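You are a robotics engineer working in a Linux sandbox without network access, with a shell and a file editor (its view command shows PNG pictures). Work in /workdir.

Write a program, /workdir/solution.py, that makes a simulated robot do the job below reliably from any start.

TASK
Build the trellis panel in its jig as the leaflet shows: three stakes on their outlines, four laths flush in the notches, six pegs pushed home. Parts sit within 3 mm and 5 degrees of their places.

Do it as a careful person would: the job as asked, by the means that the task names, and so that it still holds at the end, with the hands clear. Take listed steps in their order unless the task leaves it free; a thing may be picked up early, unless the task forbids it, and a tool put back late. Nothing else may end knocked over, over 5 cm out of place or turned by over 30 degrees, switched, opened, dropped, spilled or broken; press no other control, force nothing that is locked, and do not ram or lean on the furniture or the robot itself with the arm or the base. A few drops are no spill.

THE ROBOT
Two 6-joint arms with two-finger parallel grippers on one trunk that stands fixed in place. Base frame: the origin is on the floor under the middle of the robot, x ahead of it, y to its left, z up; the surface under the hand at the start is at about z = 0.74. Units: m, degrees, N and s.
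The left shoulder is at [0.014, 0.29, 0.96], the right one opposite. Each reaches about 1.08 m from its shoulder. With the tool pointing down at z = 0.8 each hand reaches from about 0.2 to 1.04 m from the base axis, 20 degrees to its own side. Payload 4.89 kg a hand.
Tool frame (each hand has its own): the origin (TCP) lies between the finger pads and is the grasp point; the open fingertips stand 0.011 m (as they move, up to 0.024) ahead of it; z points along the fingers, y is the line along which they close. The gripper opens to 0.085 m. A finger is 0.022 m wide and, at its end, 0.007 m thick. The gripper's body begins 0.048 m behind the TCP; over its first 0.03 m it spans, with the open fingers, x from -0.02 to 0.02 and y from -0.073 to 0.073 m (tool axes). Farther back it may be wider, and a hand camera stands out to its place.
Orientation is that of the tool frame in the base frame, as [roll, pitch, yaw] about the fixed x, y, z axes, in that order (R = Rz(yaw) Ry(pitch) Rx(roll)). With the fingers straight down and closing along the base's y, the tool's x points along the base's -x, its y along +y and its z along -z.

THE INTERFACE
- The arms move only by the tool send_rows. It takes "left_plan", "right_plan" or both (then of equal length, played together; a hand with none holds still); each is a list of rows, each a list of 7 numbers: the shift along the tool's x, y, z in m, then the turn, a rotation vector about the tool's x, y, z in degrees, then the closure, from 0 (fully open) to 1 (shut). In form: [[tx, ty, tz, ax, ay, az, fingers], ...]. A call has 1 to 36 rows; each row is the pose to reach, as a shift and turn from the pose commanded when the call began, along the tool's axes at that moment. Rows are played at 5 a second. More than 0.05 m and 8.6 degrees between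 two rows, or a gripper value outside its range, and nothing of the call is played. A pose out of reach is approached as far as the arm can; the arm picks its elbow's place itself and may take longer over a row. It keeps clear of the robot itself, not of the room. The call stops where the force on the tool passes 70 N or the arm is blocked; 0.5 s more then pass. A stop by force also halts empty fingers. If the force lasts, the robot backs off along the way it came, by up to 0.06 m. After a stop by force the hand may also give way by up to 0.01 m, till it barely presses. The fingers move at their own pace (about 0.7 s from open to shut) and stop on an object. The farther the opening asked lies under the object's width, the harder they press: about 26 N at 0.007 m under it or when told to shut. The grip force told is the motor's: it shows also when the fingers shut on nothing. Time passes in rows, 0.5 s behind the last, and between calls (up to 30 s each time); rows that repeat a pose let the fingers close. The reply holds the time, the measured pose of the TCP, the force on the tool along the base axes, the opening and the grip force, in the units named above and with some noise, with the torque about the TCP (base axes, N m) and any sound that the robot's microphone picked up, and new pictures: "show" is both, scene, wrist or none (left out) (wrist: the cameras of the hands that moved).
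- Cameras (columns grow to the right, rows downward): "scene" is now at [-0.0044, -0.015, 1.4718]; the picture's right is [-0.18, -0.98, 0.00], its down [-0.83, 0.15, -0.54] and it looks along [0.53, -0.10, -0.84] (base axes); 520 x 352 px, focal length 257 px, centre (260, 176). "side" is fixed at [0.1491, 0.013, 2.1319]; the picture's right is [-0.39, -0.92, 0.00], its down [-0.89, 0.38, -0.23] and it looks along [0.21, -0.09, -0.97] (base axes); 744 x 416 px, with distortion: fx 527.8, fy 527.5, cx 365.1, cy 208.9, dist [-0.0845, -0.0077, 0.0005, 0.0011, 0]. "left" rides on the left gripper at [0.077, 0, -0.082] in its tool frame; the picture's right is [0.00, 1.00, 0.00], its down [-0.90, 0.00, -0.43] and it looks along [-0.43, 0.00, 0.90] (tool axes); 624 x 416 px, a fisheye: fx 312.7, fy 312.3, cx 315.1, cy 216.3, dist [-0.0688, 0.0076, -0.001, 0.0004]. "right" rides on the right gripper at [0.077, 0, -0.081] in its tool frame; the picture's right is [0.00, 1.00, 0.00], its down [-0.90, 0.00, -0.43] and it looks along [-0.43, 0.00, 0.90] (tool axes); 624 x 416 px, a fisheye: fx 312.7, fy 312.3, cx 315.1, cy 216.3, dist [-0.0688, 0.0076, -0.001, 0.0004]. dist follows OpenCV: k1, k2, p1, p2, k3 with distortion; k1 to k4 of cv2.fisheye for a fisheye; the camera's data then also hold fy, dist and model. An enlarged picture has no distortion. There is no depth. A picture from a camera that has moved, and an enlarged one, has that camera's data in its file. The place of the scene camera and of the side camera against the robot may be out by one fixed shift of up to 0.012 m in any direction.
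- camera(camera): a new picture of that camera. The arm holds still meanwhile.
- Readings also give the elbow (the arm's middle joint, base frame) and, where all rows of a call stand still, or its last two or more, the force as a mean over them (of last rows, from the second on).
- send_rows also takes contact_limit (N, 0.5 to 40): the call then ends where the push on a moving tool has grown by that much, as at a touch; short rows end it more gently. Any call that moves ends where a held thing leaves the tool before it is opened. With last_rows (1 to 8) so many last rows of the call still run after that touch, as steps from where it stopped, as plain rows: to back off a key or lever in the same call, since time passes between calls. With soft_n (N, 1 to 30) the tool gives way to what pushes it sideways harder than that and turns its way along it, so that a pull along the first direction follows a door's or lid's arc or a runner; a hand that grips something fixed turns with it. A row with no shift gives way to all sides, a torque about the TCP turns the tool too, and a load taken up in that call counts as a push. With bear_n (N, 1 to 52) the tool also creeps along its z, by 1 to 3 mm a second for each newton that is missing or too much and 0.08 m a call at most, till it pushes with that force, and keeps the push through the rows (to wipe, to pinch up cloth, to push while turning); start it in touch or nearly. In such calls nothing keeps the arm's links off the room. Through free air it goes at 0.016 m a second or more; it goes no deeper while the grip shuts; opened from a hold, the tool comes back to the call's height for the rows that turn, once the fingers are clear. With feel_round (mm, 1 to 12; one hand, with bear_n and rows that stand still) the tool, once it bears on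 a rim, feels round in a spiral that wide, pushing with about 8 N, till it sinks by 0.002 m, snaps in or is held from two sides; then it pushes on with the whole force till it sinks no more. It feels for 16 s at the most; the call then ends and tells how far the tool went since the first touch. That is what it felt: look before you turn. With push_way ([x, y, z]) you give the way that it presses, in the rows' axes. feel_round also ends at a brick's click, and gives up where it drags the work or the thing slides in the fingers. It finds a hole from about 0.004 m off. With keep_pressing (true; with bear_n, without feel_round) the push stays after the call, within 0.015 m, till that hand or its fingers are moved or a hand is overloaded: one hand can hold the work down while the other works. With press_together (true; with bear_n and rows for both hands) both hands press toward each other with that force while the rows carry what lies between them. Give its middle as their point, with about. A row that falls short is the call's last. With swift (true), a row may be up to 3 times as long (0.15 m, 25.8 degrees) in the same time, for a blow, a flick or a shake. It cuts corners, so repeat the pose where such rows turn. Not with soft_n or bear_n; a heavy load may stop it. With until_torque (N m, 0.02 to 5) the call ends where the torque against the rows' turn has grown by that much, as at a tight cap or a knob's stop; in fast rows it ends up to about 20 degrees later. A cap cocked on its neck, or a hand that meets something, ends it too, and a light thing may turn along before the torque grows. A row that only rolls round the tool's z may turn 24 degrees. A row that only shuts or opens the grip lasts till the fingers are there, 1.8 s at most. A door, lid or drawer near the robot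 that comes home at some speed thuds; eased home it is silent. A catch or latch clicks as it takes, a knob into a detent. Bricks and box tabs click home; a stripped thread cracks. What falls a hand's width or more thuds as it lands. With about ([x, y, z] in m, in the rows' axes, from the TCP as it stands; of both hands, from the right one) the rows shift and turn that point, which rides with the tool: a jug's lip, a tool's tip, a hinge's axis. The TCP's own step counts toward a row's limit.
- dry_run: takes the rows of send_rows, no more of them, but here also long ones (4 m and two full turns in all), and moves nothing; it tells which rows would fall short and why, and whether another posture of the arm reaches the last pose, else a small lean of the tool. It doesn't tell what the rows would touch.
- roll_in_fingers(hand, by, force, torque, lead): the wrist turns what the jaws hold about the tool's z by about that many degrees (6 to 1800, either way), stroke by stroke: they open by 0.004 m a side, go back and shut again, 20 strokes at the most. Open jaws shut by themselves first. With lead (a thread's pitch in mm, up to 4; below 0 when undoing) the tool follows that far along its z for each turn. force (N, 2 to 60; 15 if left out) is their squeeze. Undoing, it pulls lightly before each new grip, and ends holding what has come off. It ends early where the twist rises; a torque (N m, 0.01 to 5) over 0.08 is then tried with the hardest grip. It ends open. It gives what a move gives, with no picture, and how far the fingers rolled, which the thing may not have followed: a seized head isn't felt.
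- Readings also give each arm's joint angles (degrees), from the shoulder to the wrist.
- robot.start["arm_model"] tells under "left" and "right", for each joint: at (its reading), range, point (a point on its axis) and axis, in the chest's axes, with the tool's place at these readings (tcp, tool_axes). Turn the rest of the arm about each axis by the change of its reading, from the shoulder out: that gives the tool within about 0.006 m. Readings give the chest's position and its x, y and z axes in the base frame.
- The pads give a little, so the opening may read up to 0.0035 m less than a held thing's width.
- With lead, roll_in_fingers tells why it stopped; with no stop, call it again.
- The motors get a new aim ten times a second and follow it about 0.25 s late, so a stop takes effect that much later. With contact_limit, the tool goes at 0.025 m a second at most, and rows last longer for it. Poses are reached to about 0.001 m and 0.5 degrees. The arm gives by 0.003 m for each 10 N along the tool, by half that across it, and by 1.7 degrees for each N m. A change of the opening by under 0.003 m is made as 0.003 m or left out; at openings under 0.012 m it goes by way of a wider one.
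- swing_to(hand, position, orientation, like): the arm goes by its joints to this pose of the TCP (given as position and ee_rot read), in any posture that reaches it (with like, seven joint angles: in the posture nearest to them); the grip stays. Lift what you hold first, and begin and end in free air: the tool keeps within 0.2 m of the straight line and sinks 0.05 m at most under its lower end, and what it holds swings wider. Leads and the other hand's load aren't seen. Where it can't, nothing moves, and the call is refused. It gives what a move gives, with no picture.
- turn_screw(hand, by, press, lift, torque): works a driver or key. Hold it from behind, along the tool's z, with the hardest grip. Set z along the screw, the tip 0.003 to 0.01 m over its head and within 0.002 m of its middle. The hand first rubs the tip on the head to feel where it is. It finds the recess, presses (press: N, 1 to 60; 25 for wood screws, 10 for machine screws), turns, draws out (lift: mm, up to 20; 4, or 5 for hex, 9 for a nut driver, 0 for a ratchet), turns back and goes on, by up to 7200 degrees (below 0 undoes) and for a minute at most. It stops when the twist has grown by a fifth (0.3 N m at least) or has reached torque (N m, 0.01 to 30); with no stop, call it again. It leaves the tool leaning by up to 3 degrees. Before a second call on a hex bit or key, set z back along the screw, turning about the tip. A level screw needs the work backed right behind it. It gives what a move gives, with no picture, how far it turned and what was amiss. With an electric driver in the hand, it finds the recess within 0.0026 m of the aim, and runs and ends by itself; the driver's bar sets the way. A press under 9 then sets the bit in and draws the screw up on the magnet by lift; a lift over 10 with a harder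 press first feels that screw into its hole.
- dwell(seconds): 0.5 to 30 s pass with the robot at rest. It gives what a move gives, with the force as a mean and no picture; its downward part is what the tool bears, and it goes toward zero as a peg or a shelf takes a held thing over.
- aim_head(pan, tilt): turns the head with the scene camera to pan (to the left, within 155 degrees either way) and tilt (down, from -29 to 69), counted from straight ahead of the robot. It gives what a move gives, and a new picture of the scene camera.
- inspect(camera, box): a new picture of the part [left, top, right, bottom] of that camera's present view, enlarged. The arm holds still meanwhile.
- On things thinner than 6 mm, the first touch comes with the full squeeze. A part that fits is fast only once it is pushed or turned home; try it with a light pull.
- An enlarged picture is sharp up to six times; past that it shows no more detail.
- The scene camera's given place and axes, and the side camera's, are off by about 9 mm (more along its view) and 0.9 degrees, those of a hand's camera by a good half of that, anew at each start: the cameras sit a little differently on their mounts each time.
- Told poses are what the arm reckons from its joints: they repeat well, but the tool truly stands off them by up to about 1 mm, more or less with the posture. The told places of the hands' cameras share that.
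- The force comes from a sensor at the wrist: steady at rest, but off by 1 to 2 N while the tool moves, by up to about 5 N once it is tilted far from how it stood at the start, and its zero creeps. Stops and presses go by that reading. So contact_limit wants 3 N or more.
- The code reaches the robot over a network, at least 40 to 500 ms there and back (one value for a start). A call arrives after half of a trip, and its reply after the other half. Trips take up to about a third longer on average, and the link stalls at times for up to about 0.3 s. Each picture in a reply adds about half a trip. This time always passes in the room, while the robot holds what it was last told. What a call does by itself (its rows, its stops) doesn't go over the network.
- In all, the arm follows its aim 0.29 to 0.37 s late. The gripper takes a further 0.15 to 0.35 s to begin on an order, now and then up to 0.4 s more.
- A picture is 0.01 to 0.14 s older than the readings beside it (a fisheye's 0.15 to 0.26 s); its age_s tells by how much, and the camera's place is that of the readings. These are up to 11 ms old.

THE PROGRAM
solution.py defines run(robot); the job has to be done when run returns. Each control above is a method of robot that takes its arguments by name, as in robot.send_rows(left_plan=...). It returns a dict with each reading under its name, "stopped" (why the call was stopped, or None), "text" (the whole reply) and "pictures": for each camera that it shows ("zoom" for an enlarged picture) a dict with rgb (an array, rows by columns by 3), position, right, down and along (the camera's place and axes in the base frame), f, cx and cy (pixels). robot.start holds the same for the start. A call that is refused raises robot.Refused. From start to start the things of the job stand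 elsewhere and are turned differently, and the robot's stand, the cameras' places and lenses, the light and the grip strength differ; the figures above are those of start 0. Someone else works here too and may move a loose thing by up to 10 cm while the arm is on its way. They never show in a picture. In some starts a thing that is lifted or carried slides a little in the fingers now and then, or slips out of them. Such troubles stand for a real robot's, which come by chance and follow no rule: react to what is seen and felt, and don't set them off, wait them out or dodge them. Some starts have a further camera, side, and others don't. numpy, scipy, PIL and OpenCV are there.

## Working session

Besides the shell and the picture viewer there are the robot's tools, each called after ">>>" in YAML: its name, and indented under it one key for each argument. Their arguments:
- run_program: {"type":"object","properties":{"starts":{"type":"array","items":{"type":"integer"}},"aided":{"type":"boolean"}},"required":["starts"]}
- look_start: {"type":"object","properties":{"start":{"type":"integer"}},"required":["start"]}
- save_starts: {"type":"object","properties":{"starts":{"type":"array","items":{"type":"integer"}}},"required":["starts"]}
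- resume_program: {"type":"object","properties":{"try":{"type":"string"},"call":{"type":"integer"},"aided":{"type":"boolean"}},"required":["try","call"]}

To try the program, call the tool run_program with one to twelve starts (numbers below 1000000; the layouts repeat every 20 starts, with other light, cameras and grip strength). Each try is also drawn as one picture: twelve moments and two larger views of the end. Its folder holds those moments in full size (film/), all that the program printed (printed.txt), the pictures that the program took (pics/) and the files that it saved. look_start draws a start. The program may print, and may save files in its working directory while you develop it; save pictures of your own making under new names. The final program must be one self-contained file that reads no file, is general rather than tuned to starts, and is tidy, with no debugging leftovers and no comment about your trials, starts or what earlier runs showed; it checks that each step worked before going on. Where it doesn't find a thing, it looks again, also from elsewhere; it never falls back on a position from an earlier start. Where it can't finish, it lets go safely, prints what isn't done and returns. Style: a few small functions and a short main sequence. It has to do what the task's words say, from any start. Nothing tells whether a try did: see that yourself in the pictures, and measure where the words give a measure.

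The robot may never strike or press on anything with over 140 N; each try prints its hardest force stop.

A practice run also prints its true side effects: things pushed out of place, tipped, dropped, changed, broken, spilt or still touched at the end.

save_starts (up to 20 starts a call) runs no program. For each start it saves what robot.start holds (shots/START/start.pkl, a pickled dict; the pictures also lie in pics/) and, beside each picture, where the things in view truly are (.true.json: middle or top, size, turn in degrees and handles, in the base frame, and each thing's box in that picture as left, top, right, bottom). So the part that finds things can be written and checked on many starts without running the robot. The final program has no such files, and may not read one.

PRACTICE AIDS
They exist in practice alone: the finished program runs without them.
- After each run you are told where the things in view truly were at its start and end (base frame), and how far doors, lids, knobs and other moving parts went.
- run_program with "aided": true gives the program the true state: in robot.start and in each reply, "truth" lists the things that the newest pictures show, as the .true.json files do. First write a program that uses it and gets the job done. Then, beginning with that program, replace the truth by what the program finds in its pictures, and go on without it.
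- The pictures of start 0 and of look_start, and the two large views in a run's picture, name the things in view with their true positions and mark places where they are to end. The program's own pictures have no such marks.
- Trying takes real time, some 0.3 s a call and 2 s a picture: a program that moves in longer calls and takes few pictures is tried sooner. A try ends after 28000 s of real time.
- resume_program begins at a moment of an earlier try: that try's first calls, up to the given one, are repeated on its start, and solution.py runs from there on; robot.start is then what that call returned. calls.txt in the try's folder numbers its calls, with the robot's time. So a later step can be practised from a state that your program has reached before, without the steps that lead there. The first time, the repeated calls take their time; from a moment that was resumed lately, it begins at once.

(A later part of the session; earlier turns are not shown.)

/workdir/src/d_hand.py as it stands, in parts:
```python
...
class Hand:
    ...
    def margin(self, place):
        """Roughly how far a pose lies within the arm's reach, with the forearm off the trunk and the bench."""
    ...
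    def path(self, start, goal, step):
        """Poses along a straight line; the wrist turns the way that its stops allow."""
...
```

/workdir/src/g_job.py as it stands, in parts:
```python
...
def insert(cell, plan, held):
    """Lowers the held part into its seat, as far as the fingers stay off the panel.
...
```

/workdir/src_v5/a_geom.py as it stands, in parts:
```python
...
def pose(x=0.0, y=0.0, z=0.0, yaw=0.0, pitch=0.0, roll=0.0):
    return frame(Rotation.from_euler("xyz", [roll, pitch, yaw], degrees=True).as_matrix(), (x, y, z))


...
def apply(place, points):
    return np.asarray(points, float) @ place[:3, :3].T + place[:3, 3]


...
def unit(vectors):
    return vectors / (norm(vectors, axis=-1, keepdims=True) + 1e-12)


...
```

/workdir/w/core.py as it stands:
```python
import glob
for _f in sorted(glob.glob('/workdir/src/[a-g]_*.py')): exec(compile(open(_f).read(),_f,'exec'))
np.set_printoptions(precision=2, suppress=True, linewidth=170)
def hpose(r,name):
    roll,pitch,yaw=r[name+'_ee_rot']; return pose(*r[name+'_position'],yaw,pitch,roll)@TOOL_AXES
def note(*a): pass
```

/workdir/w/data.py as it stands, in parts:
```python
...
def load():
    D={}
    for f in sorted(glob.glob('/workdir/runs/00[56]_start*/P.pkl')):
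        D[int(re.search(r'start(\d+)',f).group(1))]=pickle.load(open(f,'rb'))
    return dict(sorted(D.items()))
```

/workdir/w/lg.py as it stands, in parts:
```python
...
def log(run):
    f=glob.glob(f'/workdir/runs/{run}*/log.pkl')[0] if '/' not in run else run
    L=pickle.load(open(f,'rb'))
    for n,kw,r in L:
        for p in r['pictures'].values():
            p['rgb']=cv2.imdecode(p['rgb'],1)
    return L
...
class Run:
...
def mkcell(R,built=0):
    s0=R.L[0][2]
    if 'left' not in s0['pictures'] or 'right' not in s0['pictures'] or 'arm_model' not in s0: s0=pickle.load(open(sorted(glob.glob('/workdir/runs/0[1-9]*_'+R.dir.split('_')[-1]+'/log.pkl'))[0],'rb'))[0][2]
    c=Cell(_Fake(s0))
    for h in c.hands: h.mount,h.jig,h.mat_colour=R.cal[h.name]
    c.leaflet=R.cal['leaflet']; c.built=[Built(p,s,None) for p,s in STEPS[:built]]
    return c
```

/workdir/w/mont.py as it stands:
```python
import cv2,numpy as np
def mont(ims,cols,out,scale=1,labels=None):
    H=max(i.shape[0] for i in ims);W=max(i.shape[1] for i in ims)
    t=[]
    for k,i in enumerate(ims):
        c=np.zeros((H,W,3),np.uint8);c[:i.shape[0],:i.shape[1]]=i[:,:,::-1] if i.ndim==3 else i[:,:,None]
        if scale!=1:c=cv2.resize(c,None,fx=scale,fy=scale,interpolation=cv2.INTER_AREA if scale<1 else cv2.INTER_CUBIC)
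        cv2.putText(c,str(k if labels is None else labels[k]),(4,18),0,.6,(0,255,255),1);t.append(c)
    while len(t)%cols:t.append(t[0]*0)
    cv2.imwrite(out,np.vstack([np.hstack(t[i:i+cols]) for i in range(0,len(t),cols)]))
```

```bash
cd /workdir && cat src/e_cell.py src/f_plan.py
```

```text
# ---------------------------------------------------------------- the workplace

SIGHTS = ((0, 0.27, 0, 15, 0), (0, 0.2, 0, -22, 0), (0.08, 0.17, -30, 0, 15), (0.04, 0.19, -80, -20, 0),
          (0, 0.2, -90, 10, 0), (-0.08, 0.17, 30, 0, -15), (-0.04, 0.19, 80, -20, 0), (0, 0.2, 90, 25, 0))
NO_LOAD = np.empty((0, 3))
Find = namedtuple("Find", "part place views sure")
Built = namedtuple("Built", "part seat view_before")


class Cell:
    """The two hands, what stands in their way, and the parts that are built in so far."""

    def __init__(self, robot):
        self.hands = [Hand(robot, "left"), Hand(robot, "right")]
        self.active, self.leaflet = None, pose(x=2)
        self.middle = self.last_seen = np.array([0.5, 0, TABLE])
        self.built, self.failed_grips, self.vain_searches = [], [], 0
        self.overview = self.as_built = None

    @property
    def jig(self):
        return self.hands[0].jig

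    def nearest_hand(self, point):
        return self.hands[int(point[1] < 0)]

    def other(self, hand):
        return self.hands[hand is self.hands[0]]

    def trespass(self, place, points):
        """How deep these points at a pose get into the space of the leaflet, the wall or what stands in the corners."""
        back, aside, up = apply(inv(self.leaflet) @ place, points).T
        x, y, _ = (apply(place, points) - self.middle).T
        zones = ([0.23 - abs(aside), 0.28 - up, back + 0.005 - 0.364 * up],
                 [x - 0.41], [x - 0.22, abs(y) - 0.62, 0.15 - up])
        return max(0, *(np.min(zone, 0).max() for zone in zones))

    def allows(self, hand, place, points):
        return hand.margin(place) > 0 and not self.trespass(place, points)

    def near(self, hand, *places):
        """The first of these poses that is allowed, or else the nearest allowed one at the same height."""
        points = hand_points(WIDE)
        ways = unit((apply(places[0], (0, 0, 0.242)) - hand.shoulder) * (1, 1, 0)), np.array([1, 0, 0])
        shifts = sorted(np.arange(-0.5, 0.3, 0.01), key=abs)
        options = (pose(*shift * way) @ place for shift in shifts for place in places for way in ways)
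        return next((option for option in options if self.allows(hand, option, points)), hand.home)

    def travel(self, hand, goal, load=NO_LOAD):
        """Takes the hand up, round the leaflet and down to the goal, with the other hand out of its way."""
        if self.active not in (None, hand):
            self.park()
        self.active = hand
        points = np.vstack([hand_points(hand.opening), load])

        def lifted(place):
            return pose(z=max(TABLE + (0.055 if len(load) else 0.07) - apply(place, points)[:, 2].min(), 0)) @ place

        def drawn_back(place, gap):
            return pose(*min(-gap - offset(self.leaflet, place)[0][0], 0) * self.leaflet[:3, 0]) @ place

        start, end = lifted(hand.pose), lifted(goal)
        stops = [[start, end]] + [[start, drawn_back(start, gap), drawn_back(end, gap), end] for gap in (0.1, 0.2, 0.3)]
        routes = [[lifted(place) for leg in zip(via, via[1:]) for place in hand.path(*leg, 0.04)] for via in stops]
        if start[2, 3] > hand.pose[2, 3] + 0.002:
            hand.move(start, 0.02)
        hand.play(min(routes, key=lambda route: max(self.trespass(place, points) for place in route) // 0.002))
        if end[2, 3] > goal[2, 3] + 0.001:
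            hand.move(goal, 0.02)

    def park(self):
        if self.active:
            self.travel(self.active, self.active.home)
        self.active = None

    def look_from(self, hand, *places):
        self.travel(hand, self.near(hand, *places))
        hand.set_fingers(WIDE)
        return hand.look()

    def look_down(self, point, distance=0.38, yaw=0):
        return self.look_from(self.nearest_hand(point), aimed(point, distance, yaw, 10))

    def get_bearings(self):
        """Finds the jig and the leaflet, and calibrates both hands' cameras on the jig."""
        for hand in self.hands:
            hand.move(self.near(hand, pose(*hand.pose[:2, 3], TABLE + 0.36)))
            self.travel(hand, hand.home)
        for hand in self.hands:
            if not any(self.find_jig(hand, y) for y in (0, -0.2, 0.2)):
                raise Failed(f"the {hand.name} hand's camera can't make out the jig")

    def find_jig(self, hand, y):
        view = self.look_from(hand, aimed((0.62, y, TABLE), 0.48, 0, 10))
        jig, match = spot_jig(view)
        if match < 0.6:
            return False
        hand.mat_colour, self.middle = mat_colour(view, jig), np.r_[jig[:2, 3], TABLE + PLATE]
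        behind = self.look_from(hand, aimed(self.middle + (0.16, 0.04, 0), 0.48, 0, -8))
        self.leaflet = spot_leaflet(behind, jig)
        views = [self.look_from(hand, aimed(self.middle + (-0.02, aside, 0), *sight)) for aside, *sight in SIGHTS]
        mount, jig, quality = calibrate(views, hand.mount)
        if quality > 0.62:
            behind.camera = behind.hand_pose @ mount
            hand.mount, hand.jig, self.leaflet = mount, jig, spot_leaflet(behind, jig)
        note("calibrated", hand.name, jig[:3, 3] * 1000, heading(jig), quality, self.leaflet[:3, 3], heading(self.leaflet))
        return quality > 0.62

    def on_jig(self, points):
        return np.all(abs(apply(inv(self.jig), points)[..., :2]) < (0.2, 0.08), -1)

    def reaches_jig(self, part, place):
        return self.on_jig(apply(place, part.corners)).any()

    def on_bench(self, place):
        return np.all(abs(place[:2, 3] - self.middle[:2]) < (0.33, 0.62)) and self.trespass(place, [(0, 0, 0)]) < 0.025

    def off_jig(self, view, points):
        """Whether the view's rays through these points pass beside the panel."""
        return ~self.on_jig(points) & ~self.on_jig(points + 0.05 * (view.camera[:3, 3] - points))

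    def loose(self, view, points):
        """Where the overview may show a loose part: off the jig, or where it changed since the last part went in."""
        colour = view.sample(view.warmth, points) - self.as_built.sample(self.as_built.warmth, points)
        light = view.sample(view.brightness, points) - self.as_built.sample(self.as_built.brightness, points)
        return np.max([self.off_jig(view, points), ramp(abs(colour), 0.1, 0.2), ramp(abs(light), 0.5, 0.7)], 0)

    def survey(self):
        self.overview = self.look_down(self.jig[:3, 3])
        self.as_built = self.as_built or self.overview

    def record(self, part, seat):
        self.built.append(Built(part, seat, self.as_built))
        self.as_built, self.failed_grips, self.vain_searches = None, [], 0

    def forget(self, built):
        self.built = [other for other in self.built if other is not built]
        self.as_built = built.view_before

    def is_built(self, part, place):
        return any(kind is part and same_spot(part, self.jig @ seat, place) for kind, seat, _ in self.built)

    def sightings(self, part):
        """Rough poses of loose parts with their scores, from the jig outward; after a vain search, from other sides."""
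        yield from sorted(part.spot(self.overview, self.loose),
                          key=lambda spot: norm((spot[0] - self.jig)[:2, 3]) - self.reaches_jig(part, spot[0]))
        yaw, distance = ((0, 0.38), (50, 0.3), (-50, 0.3))[self.vain_searches % 3]
        lookouts = self.jig[:3, 3] + lattice((-0.18, 0.06), (-0.36, 0, 0.36), [-PLATE]).reshape(-1, 3)
        for point in sorted(lookouts, key=lambda point: norm(point - self.last_seen)):
            spots = part.spot(self.look_down(point, distance, yaw), (lambda view, points: 1) if yaw else self.off_jig)
            yield from sorted(spots, key=lambda spot: -spot[1])

    def finds(self, part):
        """The loose parts of a kind, examined one by one. Doubtful sightings are examined if nothing else is found."""
        seen, doubtful, found = [], [], False

        def candidates():
            for rough, score in self.sightings(part):
                if score > 0.84 or (self.reaches_jig(part, rough) and not self.vain_searches):
                    yield rough
                else:
                    doubtful.append((rough, score))
            limit = len(seen) + 12
            doubtful.sort(key=lambda spot: -spot[1])
            yield from (rough for rough, _ in doubtful if not found and len(seen) < limit)

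        for rough in candidates():
            known = any(same_spot(part, other, rough) for other in seen) or self.is_built(part, rough)
            if not known and self.on_bench(rough):
                find = self.examine(part, rough)
                seen.append(find.place if find else rough)
                if find:
                    found |= find.sure
                    yield find

    def examine(self, part, rough):
        """Looks at a spot from three sides; gives the loose part that is there, if any."""
        point = rough[:3, 3]
        views = [self.look_from(self.nearest_hand(point), *(aimed(point, part.viewing_distance, yaw, pitch)
                                                            for pitch in (-22, 0, 20))) for yaw in (70, 0, -70)]
        kind, place, match = recognise(part, views, rough)
        note("examined", part.name, rough[:3, 3] * 1000, place[:3, 3] * 1000, heading(place), place[2, :3], kind.roll, match)
        corners = apply(place, kind.corners)
        buried = np.mean(corners[:, 2] < self.known_floor(corners) - 0.003) > 0.1
        least = 0.6 if buried else 0.3 if self.vain_searches else 0.42
        return Find(kind, place, views, match > 0.5) if match > least and not self.is_built(part, place) else None

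    def intruder(self, part, seat):
        """A peg that lies on the jig, or stands where the part or the fingers beside it are to go."""
        def in_the_way(place, doubt):
            gap = abs(offset(self.jig @ seat, place)[0]) - part.extent - doubt
            return self.on_jig(place[:3, 3]) or np.all(gap[:2] < (0.022, 0.026))

        spots = PEG.spot(self.overview, self.loose)
        finds = (self.examine(PEG, rough) for rough, _ in spots if in_the_way(rough, 0.008))
        return next((find for find in finds if find and in_the_way(find.place, 0)), None)

    def known_floor(self, points):
        """The height of the bench, the jig or the panel under these points."""
        local = apply(inv(self.jig), points)
        height = jig_height(local)
        for part, seat, _ in self.built:
            under = np.all(abs(apply(inv(seat), local)[:, :2]) < part.extent[:2], -1)
            height[under] = np.maximum(height[under], seat[2, 3] + part.extent[2])
        return TABLE + PLATE + height

    def floor(self, views, points):
        """How high things may stand under these points; beside the jig, only mat that is seen counts as bare."""
        bare = np.any([view.sample(view.mat, points * (1, 1, 0) + (0, 0, TABLE)) > 0.5 for view in views], 0)
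        height = self.known_floor(points)
        return np.where((height > TABLE + 0.001) | bare, height, TABLE + 0.028)


def same_spot(part, place, other):
    shift = pose(yaw=-heading(place))[:2, :2] @ (other - place)[:2, 3]
    return np.all(abs(shift) < part.extent[:2] + 0.003)


# ---------------------------------------------------------------- planning a move

Plan = namedtuple("Plan", "cost find hand grip opening target")
NO_PLAN = Plan(np.inf, *[None] * 5)
CLEAN, BEARABLE = 6, 30


def blocked(cell, views, place, points):
    """The area, in squares of 4 mm, where the hand's points may meet something; endless where they surely do."""
    points = apply(pose(z=0.002) @ place, points)
    points = points[points[:, 2] < TABLE + 0.045]
    if np.any(points[:, 2] < cell.known_floor(points)):
        return np.inf
    return len(np.unique(points[points[:, 2] < cell.floor(views, points), :2] // 0.004, axis=0))


def strain(hand, place):
    """The cost of a pose that is turned, leans or lies near the end of the arm's reach."""
    return 0.004 * abs(heading(place)) + 1 - place[2, 2] + np.interp(hand.margin(place), (0, 0.012, 0.07), (4, 0.9, 0))


def pick_options(cell, find):
    """The ways to take a part, the cheapest first. Grips like one that has failed there cost more."""
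    part, place, views, _ = find
    tried = [grip for spot, grip in cell.failed_grips if same_spot(part, place, spot)]
    options = []
    for grip, cost in part.grips(place):
        for other in tried:
            cost += 12 if norm(offset(other, grip)[0]) < 0.012 and abs(other[:3, 1] @ grip[:3, 1]) > 0.9 else 4
        width = 2 * abs(apply(inv(grip) @ place, part.corners)[:, 1]).max()
        for opening, tightness in ((round(width + 0.012, 3), 0), (round(width + 0.005, 3), 1)):
            points = hand_points(opening)
            total = cost + tightness + blocked(cell, views, grip, points)
            options += [Plan(total + strain(hand, grip), find, hand, grip, opening, None)
                        for hand in cell.hands if total < BEARABLE and cell.allows(hand, grip, points)]
    return sorted(options, key=lambda option: option.cost)


def plan_move(cell, find, targets, target_views=()):
    """The cheapest way to take a part to one of the poses that targets gives for a hand.

    A peg may be let go of when it is half way into its hole.
    """
    points, best = hand_points(find.part.width + 0.008), NO_PLAN
    short = pose(z=0.007 if find.part is PEG and not target_views else 0)
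    for option in pick_options(cell, find):
        for target in targets(option.hand) if option.cost < best.cost else ():
            goal = target @ inv(find.place) @ option.grip
            cost = option.cost + strain(option.hand, goal) if goal[2, 2] > 0.8 else np.inf
            if cost < best.cost and cell.allows(option.hand, goal, points):
                if not blocked(cell, target_views, short @ goal, points):
                    best = option._replace(cost=cost, target=target)
    return best


def plan_turn(cell, find):
    """The cheapest way to hold up a stick that lies on a wrong face, for the other hand to turn and put back."""
    part, place, views, _ = find
    points, plans = hand_points(0.032), [NO_PLAN]
    for option in pick_options(cell, find) if place[2, 3] < TABLE + 0.01 and part.roll % 90 == 0 else ():
        side, landing = np.sign(option.hand.shoulder[1]), option.grip @ pose(-2 * part.hold)
        meeting = pose(cell.jig[0, 3] - 0.15, 0, TABLE + 0.08, roll=-45 * side) @ pose(z=0.019)
        shown = meeting @ inv(option.grip) @ place
        top = (shown @ pose(roll=part.roll))[:3, 2]
        if top @ (0, -side, 1) > -0.5 and cell.allows(cell.other(option.hand), landing, points):
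            plans.append(option._replace(cost=option.cost + 2 * blocked(cell, views, landing, points), target=shown))
    return min(plans, key=lambda plan: plan.cost)


def plan_onward(cell, find, seat):
    """The cheapest way to take a part to its seat, or to turn it if it has to be turned first."""
    if find.part.roll:
        return plan_turn(cell, find)
    return plan_move(cell, find, lambda hand: [hand.jig @ seat @ pose(yaw=yaw) for yaw in find.part.turns])


def plan_aside(cell, find, seat=None):
    """The cheapest way to put a part on bare mat in front of the jig, so that it can go on to its seat from there."""
    part, front = find.part, np.array([cell.jig[0, 3] - 0.17, 0, TABLE])
    views = [cell.look_down(front - (0.04, 0, 0), 0.36)]
    attitude = np.eye(4) if find.place[2, 2] > 0.7 else frame(find.place[:3, :3], 0)
    attitude[2, 3] = 0.0005 - apply(attitude, part.corners)[:, 2].min()
    room = lattice(*[np.arange(-half, half, 0.008) for half in part.extent + 0.022]).reshape(-1, 3)

    def suits(target):
        free = cell.floor(views, apply(target, room)).max() < TABLE + 0.001
        there = find._replace(place=target, views=views)
        return free and (seat is None or part.roll % 90 or plan_onward(cell, there, seat).cost < CLEAN / 2)

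    for back, aside in itertools.product((0, -0.05, 0.025, -0.025, -0.1, -0.15), (0, -0.07, 0.07, -0.14, 0.14)):
        targets = list(filter(suits, (pose(*front + (back, aside, 0), yaw) @ attitude for yaw in range(0, 360, 30))))
        plan = plan_move(cell, find, lambda hand: targets, views) if targets else NO_PLAN
        if plan is not NO_PLAN:
            return plan
    return NO_PLAN


def choose(cell, part, seat):
    """The loose part to go on with: one that has fallen on the jig or can go straight in, else the freest."""
    finds, loose = [], sum(kind is part for kind, _ in STEPS) - sum(built.part is part for built in cell.built)
    for find in cell.finds(part):
        if find.sure and (cell.reaches_jig(part, find.place) or plan_onward(cell, find, seat).cost < CLEAN):
            return find
        finds.append(find)
        if sum(find.sure for find in finds) == loose:
            break
    if not finds:
        cell.vain_searches += 1
        raise Failed(f"no loose {part.name} was found")
    return min(finds, key=lambda find: (not find.sure, (pick_options(cell, find) + [NO_PLAN])[0].cost))
```

```bash
cd /workdir && cat src/g_job.py src/dev.py; cat cl.py w/cl.py 2>/dev/null; cat w/sm.py; ls
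```

```text
# ---------------------------------------------------------------- handling a part

AIM_SHIFTS = ((0, 0), (0, 0), (0.0012, 0), (-0.0012, 0), (0, 0.0012), (0, -0.0012))


def pick(cell, plan):
    """Takes the part after a last look; gives its pose in the hand."""
    hand, (part, place, views, sure) = plan.hand, plan.find
    cell.travel(hand, pose(z=0.05) @ plan.grip)
    hand.set_fingers(plan.opening)
    view = hand.look()
    match = fit(part, [view], place, (0.002, 0.002, 0.002, 2, 2, 2), (6, 3, 2))[2].mean()
    note("hover", match)
    if match < (0.5 if sure else 0.3):
        raise Failed(f"the {part.name} is no longer where it was")
    refined = fit(part, [view, *views], place, (0.002, 0.002, 0.0005, 0.1, 0.1, 1), (4, 2))[0]
    grip = refined @ inv(place) @ plan.grip
    hand.settle(pose(z=0.02) @ grip)
    if hand.feel(grip, step=0.003) > 0.004:
        raise Failed(f"the {hand.name} hand meets something above the {part.name}")
    held = inv(hand.pose) @ refined
    hand.set_fingers(0)
    note("grip", (grip[2, 3] - hand.pose[2, 3]) * 1000, hand.opening, hand.reply[hand.name + "_grasp_force"])
    hand.check_grip(part)
    hand.rise(0.02, 0.007)
    return held


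def bring(cell, plan, held, height):
    plan.hand.check_grip(plan.find.part)
    cell.travel(plan.hand, pose(z=height) @ plan.target @ inv(held), apply(held, plan.find.part.corners))


def put_down(cell, plan, held):
    bring(cell, plan, held, 0.02)
    plan.hand.feel(plan.target @ inv(held), 3, 0.002)
    plan.hand.check_grip(plan.find.part)


def line_up(hand, part, held, target):
    """Sees how the part lies in the fingers and where a peg's hole is; gives both poses.

    One picture tells little about distance, so the least movement that explains it is taken.
    """
    view, play = hand.look(), part.play_in_hand
    hand.check_grip(part)
    fits = [best_fit(part, [view], [hand.pose @ pose(x, 0, z) @ held], play, whole=False)
            for x in (0, -0.005, 0.005) for z in (0, -0.004)]
    place, match = max(fits, key=lambda found: found[1] - 0.1 * norm(offset(hand.pose @ held, found[0])[0] / play[:3]))
    note("in hand", offset(hand.pose @ held, place)[0] * 1000, offset(hand.pose @ held, place)[1], match)
    if match < 0.5:
        raise Failed(f"the {part.name} has shifted in the fingers")
    if part is PEG:
        hole, _, hits = fit(HOLE, [view], target, (0.003, 0.003, 0.0001, 0.1, 0.1, 0.1), (6, 3, 2))
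        note("hole", (hole - target)[:3, 3] * 1000, hits.mean())
        target = hole if hits.mean() > 0.6 else target
    return inv(hand.pose) @ place, target


def insert(cell, plan, held):
    """Lowers the held part into its seat, as far as the fingers stay off the panel.

    A stick that catches is rubbed round; a part that misses is aimed anew.
    """
    hand, part = plan.hand, plan.find.part
    for shift in AIM_SHIFTS:
        bring(cell, plan, held, 0.035)
        held, target = line_up(hand, part, held, plan.target)
        goal = pose(*shift) @ target @ inv(held)
        hand.settle(pose(z=part.depth + 0.004) @ goal)
        fingers = apply(goal, hand_points(hand.opening))
        room = np.min(fingers[:, 2] - cell.known_floor(fingers))
        height = hand.feel(goal, 6, np.clip(room, 0.005 - part.depth, 0.001))
        note("lowered", offset(goal, hand.pose)[0] * 1000)
        if part is not PEG and height > 0.002:
            hand.play([pose(*step) @ hand.pose for step in circle(0.001, count=8)] * 2 + [hand.pose] * 3, bear_n=12)
            height = hand.pose[2, 3] - goal[2, 3]
            note("rubbed", offset(goal, hand.pose)[0] * 1000)
        hand.check_grip(part)
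        if height < part.depth - 0.004:
            return
        hand.rise(0.015)
    raise Failed(f"the {part.name} doesn't go into its place")


def hand_over(cell, plan, held):
    """Passes the stick to the other hand, which grips its next pair of faces and puts it back where it lay."""
    giver, taker, part = plan.hand, cell.other(plan.hand), plan.find.part
    bring(cell, plan, held, 0)
    giver.settle(plan.target @ inv(held))
    giver.check_grip(part)
    _, y, z = apply(held, (0, 0, part.extent[2] / 2 - 0.004))
    quarter = pose(-2 * part.hold, y, z, roll=np.copysign(90, giver.shoulder[1])) @ pose(z=0.019)
    grip = taker.jig @ inv(giver.jig) @ giver.pose @ quarter
    try:
        taker.set_fingers(0.045)
        taker.move(grip @ pose(z=0.07))
        taker.settle(grip @ pose(z=0.03))
        taker.move(grip, 0.003, contact_limit=4)
        taker.set_fingers(0)
        note("taken over", offset(grip, taker.pose)[0] * 1000, taker.opening, taker.reply[taker.name + "_ft_force"])
    finally:
        cell.active = taker if taker.holds() else giver
        free = cell.other(cell.active)
        free.set_fingers(0.045)
        free.move(free.pose @ pose(z=0.07), 0.02)
        free.move(free.home)
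    held = pose(2 * part.hold) @ held if cell.active is taker else held
    put_down(cell, plan._replace(hand=cell.active, target=plan.find.place), held)


def carry(cell, plan, finish):
    """Takes a part, finishes with it as given and lets go. If that fails, the part is put back where it lay."""
    held = None
    try:
        held = pick(cell, plan)
        finish(cell, plan, held)
    except Failed:
        cell.failed_grips.append((plan.find.place, plan.grip))
        if held is not None and plan.hand.holds():
            put_down(cell, plan._replace(target=plan.find.place), held)
        raise
    finally:
        cell.last_seen, hand = plan.find.place[:3, 3], cell.active
        hand.set_fingers(min(hand.opening + 0.008, plan.opening))
        hand.rise(0.04)


def poise(cell, spot, views=()):
    """Brings shut fingertips over the point that spot gives for a hand; gives the hand and its pose at a touch."""
    points, hands = hand_points(0), sorted(cell.hands, key=lambda hand: hand is not cell.active)
    stances = itertools.product((0, -20, 20), (0, 0.004, -0.004), (0, 0.008, -0.008), (0, 90, -90), hands)
    options = [(hand, pose(*spot(hand), 0, lean) @ pose(yaw=yaw) @ pose(x, y, fingertip(0)))
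               for lean, y, x, yaw, hand in stances]
    costs = [blocked(cell, views, goal, points) if cell.allows(hand, goal, points) else np.inf
             for hand, goal in options]
    if min(costs) == np.inf:
        raise Failed("neither hand gets at the part")
    hand, goal = options[np.argmin(costs)]
    cell.travel(hand, pose(z=0.03) @ goal)
    hand.set_fingers(0)
    hand.settle(pose(z=0.015) @ goal)
    return hand, goal


def press_home(cell, part, seat):
    """Presses on the part's top, and checks by the fingertips' height that the part is there and fully down."""
    for along in part.press_points:
        hand, goal = poise(cell, lambda hand: apply(hand.jig @ seat, (along, 0, part.extent[2])))
        for push in (8, 20, 40):
            height = hand.feel(goal, push, 0.004 + 0.0003 * push)
            note("pressed", push, height * 1000, hand.reply[hand.name + "_ft_force"][2])
            if height < 0.0015:
                break
        hand.rise(0.025)
        if not -0.004 < height < 0.002:
            raise Failed(f"the {part.name}'s top is {1000 * height:+.0f} mm from its place")


def drag(cell, find):
    """Draws a part that can't be gripped where it lies, under the shut fingertips, to where there is more room."""
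    part, place, views, _ = find
    body, fingers = apply(place, part.corners), hand_points(part.width + 0.012)
    fingers = apply(min(part.grips(place), key=lambda grip: grip[1])[0], fingers[fingers[:, 2] < 0])
    room = np.vstack([body + step for step in circle(0.012, count=8)])
    spot = np.r_[apply(place, (part.hold, 0, 0))[:2], body[:, 2].max()]
    hand, goal = poise(cell, lambda hand: spot, views)

    def crowding(move):
        halfway = (body + apply(move, body)) / 2
        ground = sum(cell.floor(views, points).mean() for points in (halfway, apply(move, room), apply(move, fingers)))
        return ground + (not cell.allows(hand, move @ goal, hand_points(0)))

    shifts = np.vstack([circle(radius, count=12) for radius in (0.005, 0.012, 0.025)])
    move = min((pose(*spot + shift, yaw) @ pose(*-spot) for yaw in part.twists for shift in shifts), key=crowding)
    note("drag", (apply(move, spot) - spot) * 1000, heading(move))
    if hand.feel(goal, 4, 0.004) < 0.004:
        hand.move(move @ hand.pose, 0.003, bear_n=6)
    hand.rise(0.025)
    cell.failed_grips.clear()


# ---------------------------------------------------------------- the job

def work_toward(cell, part, seat):
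    """Seats a part, or else makes the one move that has to come first. Gives whether the part is home."""
    cell.survey()
    intruder = part is not PEG and cell.intruder(part, seat)
    find = intruder or choose(cell, part, seat)
    onward = find.sure and not intruder
    direct = plan_onward(cell, find, seat) if onward else NO_PLAN
    aside = NO_PLAN if direct.cost < CLEAN else plan_aside(cell, find, seat if onward else None)
    note("plans", *[f"{k}:{p.cost:.1f},{p.hand.name},{heading(p.grip):.0f},{p.grip[2, 2]:.2f},{p.opening}" for k, p in (("direct", direct), ("aside", aside)) if p.hand])
    if min(direct.cost, aside.cost) >= BEARABLE:
        drag(cell, find)
    elif direct.cost >= min(aside.cost + CLEAN, BEARABLE):
        carry(cell, aside, put_down)
        cell.last_seen = aside.target[:3, 3]
    elif find.part.roll:
        carry(cell, direct, hand_over)
    else:
        carry(cell, direct, insert)
        press_home(cell, part, seat)
        return True
    return False


def build_in(cell, part, seat):
    for _ in range(12):
        try:
            if work_toward(cell, part, seat):
                return cell.record(part, seat)
        except Failed as trouble:
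            print(f"{part.name}: {trouble}")
            note("FAILED", trouble)
            if cell.vain_searches > 2:
                break
    raise Failed(f"a {part.name} could not be built in")


def come_out(cell):
    """The long laths and pegs that neither look nor feel as if they were still in place."""
    cell.survey()
    aslant = cell.look_from(cell.active, *(aimed(cell.jig[:3, 3], 0.33, 0, 0, roll) for roll in (25, -25)))
    for built in [built for built in cell.built if built.part in (LONG_LATH, PEG)]:
        if not all(built.part.shows_at(view, cell.jig @ built.seat) for view in (cell.overview, aslant)):
            try:
                note("doubt", built.part.name)
                press_home(cell, built.part, built.seat)
            except Failed as trouble:
                print(f"{built.part.name}: {trouble}")
                yield built


def make_good(cell):
    """Checks the finished panel, and builds in anew what has come out."""
    for _ in range(4):
        built = next(come_out(cell), None)
        if built is None:
            return
        cell.forget(built)
        build_in(cell, built.part, built.seat)
    raise Failed("parts keep coming out")


def run(robot):
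    cell = Cell(robot)
    try:
        cell.get_bearings()
        for part, seat in STEPS:
            build_in(cell, part, seat)
        make_good(cell)
        print("The panel is built.")
    except Failed as trouble:
        missing = [part.name for part, seat in STEPS if not any(seat is built.seat for built in cell.built)]
        print(f"Stopped, as {trouble}. Not in place: {', '.join(missing)}.")
    with contextlib.suppress(Failed):
        cell.park()


import pickle as _pk, time as _tm
np.set_printoptions(precision=2, suppress=True, linewidth=170)
class _Rec:
    def __init__(s, robot):
        s.robot = robot; s.start = robot.start; s.Refused = robot.Refused; s.log = []; s.add('start', {}, robot.start)
    def add(s, n, kw, r):
        q = dict(r); q['pictures'] = {c: {k: (cv2.imencode('.png', v)[1] if k == 'rgb' else v) for k, v in p.items()} for c, p in r.get('pictures', {}).items()}
        s.log.append((n, kw, q))
    def __getattr__(s, n):
        def f(**kw):
            r = getattr(s.robot, n)(**kw); s.add(n, kw, r)
            if r.get('stopped') and 'as much as was asked' not in r['stopped']: note('!!stop', r['stopped'][:150])
            if 'sound' in r['text'] or 'heard' in r['text']: note('!!sound', [l for l in r['text'].split('\n') if 'sound' in l or 'heard' in l])
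            return r
        return f
_NOTES = open('notes.txt', 'w')
def note(*a):
    print(len(REC.log) - 1, *[round(float(x), 3) if isinstance(x, (float, np.floating)) else x[:50] if isinstance(x, str) and 'as was asked' in x else x for x in a], file=_NOTES, flush=True)
_run = run
_init = Cell.__init__
def _keep(s, robot):
    global CELL
    CELL = s; _init(s, robot)
Cell.__init__ = _keep
def run(robot):
    global REC
    REC = rec = _Rec(robot)
    try: _run(rec)
    finally:
        _pk.dump(rec.log, open('log.pkl', 'wb'))
        _pk.dump({h.name: (h.mount, h.jig, h.mat_colour) for h in CELL.hands} | {'leaflet': CELL.leaflet}, open('cal.pkl', 'wb'))
        note('end', rec.log[-1][2].get('clock'))
from lg import *
import sys
R=Run(sys.argv[1])
for i in range(int(sys.argv[2]),int(sys.argv[3])+1):
    n,kw,r=R.L[i]; h='left' if 'left_plan' in kw else 'right'; P=hpose(r,h)
    print(i,h[0],len(kw[h+'_plan']),kw.get('contact_limit',''),'P' if r['pictures'] else '',np.round(P[:3,3]*1000,1),'hd',round(heading(P)),'z',P[:3,2],r[h+'_width'],r[h+'_ft_force'],*((r[h+'_wrist_torque'],np.round(r[h+'_joint angles']),r[h+'_elbow']) if len(sys.argv)>4 else ()),(r['stopped'] or '')[11:18])
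import sys,glob,re
for d in sorted(glob.glob(f'/workdir/runs/{sys.argv[1]}_start*'),key=lambda d:int(d.split('start')[1])):
    N=[l.rstrip() for l in open(d+'/notes.txt')]
    ev=[l[:110] for l in N if re.search(r'FAILED|!!|drag|doubt',l)]
    nums=lambda l:[float(x) for x in re.findall(r'-?\d+\.\d*',l)]
    big=[l[:80] for l in N if ' in hand' in l and (max(map(abs,nums(l)[:3]))>2.5 or max(map(abs,nums(l)[3:6]))>3 or nums(l)[6]<0.75)]
    hi=[l for l in N if 'pressed' in l and 'pressed 8' not in l]
    print(d.split('/')[-1],N[-1],'aside',sum('aside' in l for l in N),'rub',sum('rubbed' in l for l in N),'ins',sum('lowered' in l for l in N),'exam',sum('examined' in l for l in N),'cal',[nums(l)[4] for l in N if 'calibrated' in l])
    for l in sorted(ev+big+hi,key=lambda l:int(l.split()[0]))[:int(sys.argv[2]) if len(sys.argv)>2 else 8]: print('    ',l)
__pycache__
ed.py
mk.sh
mkgo.py
mkres.py
pics
runs
shots
solution.py
src
src_v1
src_v2
src_v3
src_v4
src_v5
start0
w
x
```

```bash
cd /workdir/w && python cl.py 040_115 612 634 1; cat lg.py | head -40; grep -n "" ../runs/040_start115/notes.txt | sed -n '/^[0-9]*:6[0-4]/p'
```

```text
import pickle,cv2,numpy as np,glob
def log(run):
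    f=glob.glob(f'/workdir/runs/{run}*/log.pkl')[0] if '/' not in run else run
    L=pickle.load(open(f,'rb'))
    for n,kw,r in L:
        for p in r['pictures'].values():
            p['rgb']=cv2.imdecode(p['rgb'],1)
    return L
import os
from core import *
from mont import mont
class Run:
    def __init__(s,run):
        s.dir=glob.glob(f'/workdir/runs/{run}')[0] if '_' in run else glob.glob(f'/workdir/runs/{run}*')[0]
        s.L=pickle.load(open(s.dir+'/log.pkl','rb')); s.cal=pickle.load(open(s.dir+'/cal.pkl','rb'))
    def pics(s,a=0,b=10**9): return [i for i,(n,k,r) in enumerate(s.L) if r['pictures'] and a<=i<=b and i>0]
    def view(s,i):
        r=s.L[i][2]; h=[k for k in r['pictures'] if k in('left','right')][0]; p=dict(r['pictures'][h]); p['rgb']=cv2.imdecode(p['rgb'],1)
        v=View(p,hpose(r,h),r[h+'_width'],s.cal[h][0],s.cal[h][2]); v.name=h; v.jig=s.cal[h][1]; return v
def crop(v,centre,size,k,things=()):
    im=cv2.resize(v.picture['rgb'],None,fx=k,fy=k,interpolation=cv2.INTER_CUBIC)
    for part,place,col in things:
        p,a=contour(part,place,v)
        for q in v.project(p): cv2.circle(im,tuple(np.int32((q+.5)*k*16-8)),20,col,-1,cv2.LINE_AA,4)
    c=np.clip(v.project(centre),size/2,np.array([624,416])-size/2); x,y=np.int32((c-size/2)*k)
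    return im[y:y+size*k,x:x+size*k]
class _Fake:
    def __init__(s,start): s.start=start
def mkcell(R,built=0):
    s0=R.L[0][2]
    if 'left' not in s0['pictures'] or 'right' not in s0['pictures'] or 'arm_model' not in s0: s0=pickle.load(open(sorted(glob.glob('/workdir/runs/0[1-9]*_'+R.dir.split('_')[-1]+'/log.pkl'))[0],'rb'))[0][2]
    c=Cell(_Fake(s0))
    for h in c.hands: h.mount,h.jig,h.mat_colour=R.cal[h.name]
    c.leaflet=R.cal['leaflet']; c.built=[Built(p,s,None) for p,s in STEPS[:built]]
    return c
5:64 hover 0.976
97:607 pressed 8 -0.671 0.5
98:618 examined peg [ 348.36 -434.37  754.  ] [ 352.9  -428.38  761.14] 0.313 [-0. -0.  1.] 0 0.974
99:618 plans direct:0.5,right,-0,1.00,0.026
100:621 hover 1.0
101:626 FAILED the right hand doesn't get to its place
102:635 examined peg [ 349.9  -432.62  754.  ] [ 352.84 -428.46  761.18] 0.07 [-0. -0.  1.] 0 0.974
103:635 plans direct:4.6,right,-30,1.00,0.026
104:638 hover 0.912
105:644 grip -0.063 0.014 22.4
106:649 in hand [ 0.4  -0.08 -0.28] [-0.77  0.67 -0.06] 0.938
107:649 hole [ 0.8  -0.2  -0.01] 1.0Traceback (most recent call last):
  File "/workdir/w/cl.py", line 3, in <module>
    R=Run(sys.argv[1])
  File "/workdir/w/lg.py", line 14, in __init__
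    s.dir=glob.glob(f'/workdir/runs/{run}')[0] if '_' in run else glob.glob(f'/workdir/runs/{run}*')[0]
          ~~~~~~~~~~~~~~~~~~~~~~~~~~~~~~~~~^^^
IndexError: list index out of range
```

```bash
cd /workdir/w && python cl.py 040_start115 610 640 1 | cut -c1-230; python - <<'E'
import pickle,glob
s=pickle.load(open('/workdir/runs/040_start115/log.pkl','rb'))[0][2]
m=s['arm_model']['right']
for k,v in m.items(): print(k,v)
E
```

```text
610 r 6   [ 647.2  -91.7 1039.2] hd 0 z [ 0.17 -0.01  0.99] 0.0 [-0.9, -1.8, -1.3] [0.28, -0.11, -0.04] [17. 29.  0. 67. 87. 87. 17.] [0.255, -0.3551, 1.3319] 
611 r 3   [ 647.3  -91.5 1039.1] hd 0 z [ 0.17 -0.01  0.99] 0.0851 [-0.4, -1.7, -1.5] [0.27, -0.03, -0.04] [17. 29.  0. 67. 86. 87. 17.] [0.255, -0.354, 1.332] 
612 r 2  P [ 647.3  -91.5 1039.1] hd 0 z [ 0.17 -0.01  0.99] 0.0851 [-0.7, -1.7, -1.7] [0.28, -0.07, -0.05] [17. 29.  0. 67. 86. 87. 17.] [0.255, -0.354, 1.332] 
613 r 15   [ 351.4 -427.5  849.6] hd 70 z [-0.13 -0.35  0.93] 0.0851 [0.9, -1.8, -0.5] [0.24, 0.08, 0.13] [ -49.  -20.    0.  153.  122.   70. -121.] [-0.0303, -0.3071, 1.3601] 
614 r 2  P [ 351.4 -427.5  849.8] hd 70 z [-0.13 -0.35  0.93] 0.0851 [0.8, -1.6, -0.7] [0.24, 0.07, 0.1] [ -49.  -20.    0.  153.  122.   71. -120.] [-0.03, -0.308, 1.3599] 
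615 r 14   [ 392.3 -435.3  838.8] hd 0 z [0. 0. 1.] 0.0851 [-0.5, -1.2, -1.3] [0.2, -0.08, 0.0] [-26.  -6.   0. 146. 140.  90. -26.] [0.0221, -0.3931, 1.383] 
616 r 2  P [ 392.2 -435.3  838.8] hd 0 z [0. 0. 1.] 0.0851 [-0.5, -1.5, -1.3] [0.23, -0.1, 0.0] [-26.  -6.   0. 146. 140.  90. -27.] [0.0221, -0.3931, 1.383] 
617 r 14   [ 351.1 -441.6  849. ] hd -70 z [-0.13  0.35  0.93] 0.0851 [0.0, -0.3, -1.1] [0.02, -0.03, -0.04] [-16. -11.   0. 158. 160. 108.  52.] [-0.015, -0.3911, 1.3769] 
618 r 2  P [ 351.  -441.5  848.9] hd -70 z [-0.13  0.35  0.93] 0.0851 [0.1, -0.1, -0.8] [0.01, -0.02, -0.04] [-16. -11.   0. 158. 160. 108.  52.] [-0.015, -0.3911, 1.3769] 
619 r 14   [ 350.6 -438.9  844.8] hd -56 z [-0.17  0.25  0.95] 0.0851 [0.2, -0.7, -0.9] [0.09, -0.01, -0.01] [-22. -14.   0. 160. 160. 100.  33.] [-0.034, -0.3739, 1.3719] 
620 r 3   [ 350.6 -438.9  844.8] hd -56 z [-0.17  0.25  0.95] 0.0255 [0.3, -0.7, -0.8] [0.09, -0.01, -0.01] [-22. -14.   0. 160. 160. 100.  33.] [-0.0349, -0.3738, 1.3719] 
621 r 2  P [ 350.7 -438.9  844.8] hd -56 z [-0.17  0.25  0.95] 0.0255 [0.4, -0.7, -0.9] [0.08, 0.0, -0.02] [-22. -14.   0. 160. 160. 100.  33.] [-0.0349, -0.3738, 1.3719] 
622 r 13   [ 350.6 -438.9  844.8] hd -56 z [-0.17  0.25  0.95] 0.0255 [0.1, -0.7, -1.0] [0.08, -0.04, -0.02] [-22. -14.   0. 160. 160. 100.  33.] [-0.0349, -0.3738, 1.3719] 
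623 r 13   [ 350.6 -438.9  844.8] hd -56 z [-0.17  0.25  0.95] 0.0255 [0.5, -0.6, -0.9] [0.08, 0.03, -0.03] [-22. -14.   0. 160. 160. 100.  33.] [-0.0349, -0.3738, 1.3719] 
624 r 13   [ 350.6 -438.9  844.8] hd -56 z [-0.17  0.25  0.95] 0.0255 [0.2, -0.6, -0.8] [0.08, -0.02, -0.02] [-22. -14.   0. 160. 160. 100.  33.] [-0.0349, -0.3738, 1.3719] 
625 r 13   [ 350.7 -438.9  844.9] hd -56 z [-0.17  0.25  0.95] 0.0255 [0.3, -0.7, -0.8] [0.09, 0.0, -0.02] [-22. -14.   0. 160. 160. 100.  33.] [-0.0349, -0.3738, 1.3719] 
626 r 5   [ 350.9 -439.1  885.2] hd -56 z [-0.17  0.25  0.95] 0.0255 [0.2, -0.7, -1.6] [0.05, -0.03, -0.01] [-22. -25.   0. 156. 146. 100.  33.] [-0.102, -0.346, 1.346] 
627 r 13   [ 647.6  -89.1 1037.2] hd 0 z [0.17 0.01 0.98] 0.0255 [-0.8, -1.9, -1.4] [0.31, -0.1, -0.05] [17. 30.  0. 66. 86. 88. 17.] [0.2589, -0.352, 1.3289] 
628 r 3   [ 647.6  -89.1 1037.1] hd 0 z [0.17 0.   0.98] 0.0851 [-0.6, -1.7, -1.1] [0.26, -0.07, -0.05] [17. 30.  0. 66. 86. 87. 17.] [0.2589, -0.352, 1.3289] 
629 r 2  P [ 647.6  -89.1 1037.1] hd 0 z [0.17 0.   0.98] 0.0851 [-0.8, -1.6, -1.1] [0.25, -0.08, -0.03] [17. 30.  0. 66. 86. 87. 17.] [0.2589, -0.352, 1.3289] 
630 r 15   [ 353.6 -424.2  848.4] hd 70 z [-0.13 -0.36  0.93] 0.0851 [1.2, -1.4, -1.1] [0.24, 0.12, 0.14] [ -48.  -19.    0.  153.  123.   70. -120.] [-0.0281, -0.3121, 1.362] 
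631 r 2  P [ 353.6 -424.3  848.5] hd 70 z [-0.13 -0.35  0.93] 0.0851 [1.1, -1.5, -1.2] [0.27, 0.09, 0.13] [ -48.  -19.    0.  153.  123.   71. -120.] [-0.0281, -0.3131, 1.362] 
632 r 14   [ 392.9 -432.9  839.2] hd 0 z [-0.  0.  1.] 0.0851 [-0.1, -1.7, -1.1] [0.24, -0.03, 0.0] [-26.  -6.   0. 146. 140.  90. -26.] [0.022, -0.3937, 1.3832] 
633 r 2  P [ 393.  -432.8  839.2] hd 0 z [-0.  0.  1.] 0.0851 [0.0, -1.7, -1.1] [0.25, -0.01, -0.01] [-26.  -6.   0. 146. 140.  90. -26.] [0.0218, -0.394, 1.3821] 
634 r 14   [ 352.8 -441.   848. ] hd -70 z [-0.13  0.35  0.93] 0.0851 [0.2, -0.7, -1.4] [0.05, -0.03, -0.05] [-16. -11.   0. 157. 160. 107.  52.] [-0.0129, -0.3918, 1.378] 
635 r 2  P [ 352.7 -440.5  848.3] hd -70 z [-0.13  0.35  0.93] 0.0851 [0.3, -0.5, -1.3] [0.03, 0.0, -0.04] [-16. -11.   0. 157. 160. 107.  52.] [-0.014, -0.3912, 1.3782] 
636 r 9   [ 352.8 -428.3  829. ] hd -30 z [0. 0. 1.] 0.0851 [0.3, -2.0, -0.7] [0.29, 0.03, 0.0] [-29. -12.   0. 153. 141.  90.   1.] [-0.012, -0.373, 1.3759] 
637 r 3   [ 352.9 -428.5  829.3] hd -30 z [0. 0. 1.] 0.026 [0.1, -1.9, -0.7] [0.28, -0.01, 0.01] [-29. -12.   0. 153. 141.  90.   1.] [-0.012, -0.373, 1.3759] 
638 r 2  P [ 352.9 -428.5  829.3] hd -30 z [0. 0. 1.] 0.026 [-0.1, -1.8, -0.8] [0.27, -0.04, 0.01] [-29. -12.   0. 153. 141.  90.   1.] [-0.012, -0.373, 1.3759] 
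639 r 4   [ 352.4 -428.8  800.1] hd -30 z [0. 0. 1.] 0.026 [0.2, -1.6, -0.6] [0.26, -0.01, 0.02] [-29.  -4.   0. 155. 151.  90.   1.] [0.0359, -0.3991, 1.384] 
640 r 3   [ 352.4 -428.8  800.2] hd -30 z [0. 0. 1.] 0.026 [0.0, -1.5, -0.5] [0.25, -0.05, 0.01] [-29.  -4.   0. 155. 151.  90.   1.] [0.0359, -0.3991, 1.384] 
at [-7.9, 1.68, 0.0, 108.95, 110.61, 90.02, -7.91]
range [[-170.0, 170.0], [-95.0, 112.0], [0.0, 0.0], [2.0, 164.0], [-66.0, 273.0], [-170.0, 170.0], [-175.0, 175.0]]
point [[0.06, -0.42, 0.0], [0.079, -0.2833, 0.0], [0.079, -0.2833, 0.0], [0.0733, -0.4148, 0.4248], [0.4367, -0.4652, 0.2867], [0.4541, -0.3394, 0.2867], [0.5531, -0.3532, 0.1867]]
axis [[0.0, 0.0, 1.0], [0.1374, 0.9905, 0.0], [0.0, 0.0, 0.0], [0.1374, 0.9905, 0.0], [-0.1374, -0.9905, 0.0], [-0.9905, 0.1374, 0.0003], [-0.0004, -0.0003, -1.0]]
slides [False, False, False, False, False, False, False]
tcp [0.5531, -0.3532, 0.0447]
tool_axes [[-1.0, -0.0002, 0.0004], [-0.0002, 1.0, -0.0003], [-0.0004, -0.0003, -1.0]]
```

```bash
cd /workdir/w && cat > /tmp/t.py <<'E'
import sys; sys.path.insert(0,'/workdir/w')
from lg import *
R=Run('040_start115')
for i in (617,619,622): print(i,R.L[i][2]['text'][:700],'\n', R.L[i][2]['stopped'])
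c=mkcell(R)
h=c.hands[1]
def st(h,place):
    bearing = h.bearing(place)
    outward, normal = pose(yaw=bearing)[:3, :2].T
    link = unit(np.cross(normal, place[:3, 2]))
    wrist = apply(place, (0, 0, 0.242)) - 0.1 * link
    return np.hypot((wrist - h.shoulder) @ outward, wrist[2] - h.shoulder[2])
for i in range(613,645):
    P=hpose(R.L[i][2],'right'); print(i,round(st(h,P),3),round(h.margin(P),3),np.round(R.L[i][2]['right_joint angles']))
E
python /tmp/t.py; cat core.py
```

```text
617 clock: 1391.2
left_position: [0.4188, 0.6195, 1.0811]
left_ee_rot: [-180.0, 0.0, 179.9]
left_ft_force: [-0.7, 0.9, -0.4]
left_wrist_torque: [-0.14, -0.08, 0.01]
left_width: 0.0
left_grasp_force: 17.5
left_joint angles: [-48.1, -13.7, 0.0, 111.0, 97.3, 90.0, -48.3]
left_elbow: [-0.002, 0.3399, 1.3732]
right_position: [0.3511, -0.4416, 0.849]
right_ee_rot: [-179.9, 22.1, 109.8]
right_ft_force: [0.0, -0.3, -1.1]
right_wrist_torque: [0.02, -0.03, -0.04]
right_width: 0.0851
right_grasp_force: 0.1
right_joint angles: [-16.1, -10.9, 0.0, 157.5, 159.9, 107.8, 52.0]
right_elbow: [-0.015, -0.3911, 1.3769]
right joints allow a turn about the tool's z of: [120.0, -220.0]
chest position: [-0.0, -0.0, 0.9 
 None
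619 clock: 1396.2
left_position: [0.4189, 0.6195, 1.0811]
left_ee_rot: [-180.0, 0.0, 179.9]
left_ft_force: [-0.7, 0.8, -0.2]
left_wrist_torque: [-0.13, -0.07, 0.01]
left_width: 0.0
left_grasp_force: 17.4
left_joint angles: [-48.1, -13.7, 0.0, 111.0, 97.3, 90.0, -48.3]
left_elbow: [-0.002, 0.3399, 1.3732]
right_position: [0.3506, -0.4389, 0.8448]
right_ee_rot: [-179.9, 17.6, 123.8]
right_ft_force: [0.2, -0.7, -0.9]
right_wrist_torque: [0.09, -0.01, -0.01]
right_width: 0.0851
right_grasp_force: 0.0
right_joint angles: [-22.3, -14.3, 0.0, 159.5, 159.9, 99.8, 32.6]
right_elbow: [-0.034, -0.3739, 1.3719]
right hand out of reach, approached as far as the arm can: row 4 (row 4: the arm would meet the r 
 None
622 clock: 1401.8
left_position: [0.4189, 0.6195, 1.0811]
left_ee_rot: [-180.0, 0.0, 179.9]
left_ft_force: [-0.5, 0.9, -0.2]
left_wrist_torque: [-0.14, -0.05, 0.01]
left_width: 0.0
left_grasp_force: 17.2
left_joint angles: [-48.1, -13.7, 0.0, 111.0, 97.3, 90.0, -48.3]
left_elbow: [-0.002, 0.3399, 1.3732]
right_position: [0.3506, -0.4389, 0.8448]
right_ee_rot: [-179.9, 17.6, 123.8]
right_ft_force: [0.1, -0.7, -1.0]
right_wrist_torque: [0.08, -0.04, -0.02]
right_width: 0.0255
right_grasp_force: 0.0
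right_joint angles: [-22.3, -14.3, 0.0, 159.5, 159.9, 99.8, 32.6]
right_elbow: [-0.0349, -0.3738, 1.3719]
right hand out of reach, approached as far as the arm can: row 1 (row 1: the arm would meet the  
 None
613 0.195 0.105 [ -49.  -20.    0.  153.  122.   70. -121.]
614 0.196 0.107 [ -49.  -20.    0.  153.  122.   71. -120.]
615 0.238 0.231 [-26.  -6.   0. 146. 140.  90. -26.]
616 0.238 0.231 [-26.  -6.   0. 146. 140.  90. -27.]
617 0.163 0.008 [-16. -11.   0. 158. 160. 108.  52.]
618 0.162 0.007 [-16. -11.   0. 158. 160. 108.  52.]
619 0.149 -0.033 [-22. -14.   0. 160. 160. 100.  33.]
620 0.149 -0.033 [-22. -14.   0. 160. 160. 100.  33.]
621 0.149 -0.032 [-22. -14.   0. 160. 160. 100.  33.]
622 0.149 -0.033 [-22. -14.   0. 160. 160. 100.  33.]
623 0.149 -0.033 [-22. -14.   0. 160. 160. 100.  33.]
624 0.149 -0.033 [-22. -14.   0. 160. 160. 100.  33.]
625 0.149 -0.032 [-22. -14.   0. 160. 160. 100.  33.]
626 0.177 0.05 [-22. -25.   0. 156. 146. 100.  33.]
627 0.686 0.114 [17. 30.  0. 66. 86. 88. 17.]
628 0.686 0.114 [17. 30.  0. 66. 86. 87. 17.]
629 0.686 0.114 [17. 30.  0. 66. 86. 87. 17.]
630 0.196 0.107 [ -48.  -19.    0.  153.  123.   70. -120.]
631 0.196 0.108 [ -48.  -19.    0.  153.  123.   71. -120.]
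632 0.238 0.231 [-26.  -6.   0. 146. 140.  90. -26.]
633 0.237 0.231 [-26.  -6.   0. 146. 140.  90. -26.]
634 0.163 0.01 [-16. -11.   0. 157. 160. 107.  52.]
635 0.163 0.01 [-16. -11.   0. 157. 160. 107.  52.]
636 0.195 0.106 [-29. -12.   0. 153. 141.  90.   1.]
637 0.196 0.107 [-29. -12.   0. 153. 141.  90.   1.]
638 0.196 0.107 [-29. -12.   0. 153. 141.  90.   1.]
639 0.18 0.06 [-29.  -4.   0. 155. 151.  90.   1.]
640 0.18 0.06 [-29.  -4.   0. 155. 151.  90.   1.]
641 0.181 0.062 [-29.  -4.   0. 155. 151.  90.   1.]
642 0.181 0.062 [-29.  -4.   0. 155. 151.  90.   1.]
643 0.173 0.038 [-29.   2.   0. 156. 158.  90.   1.]
644 0.172 0.037 [-29.   2.   0. 156. 158.  90.   1.]
import glob
for _f in sorted(glob.glob('/workdir/src/[a-g]_*.py')): exec(compile(open(_f).read(),_f,'exec'))
np.set_printoptions(precision=2, suppress=True, linewidth=170)
def hpose(r,name):
    roll,pitch,yaw=r[name+'_ee_rot']; return pose(*r[name+'_position'],yaw,pitch,roll)@TOOL_AXES
def note(*a): pass
```

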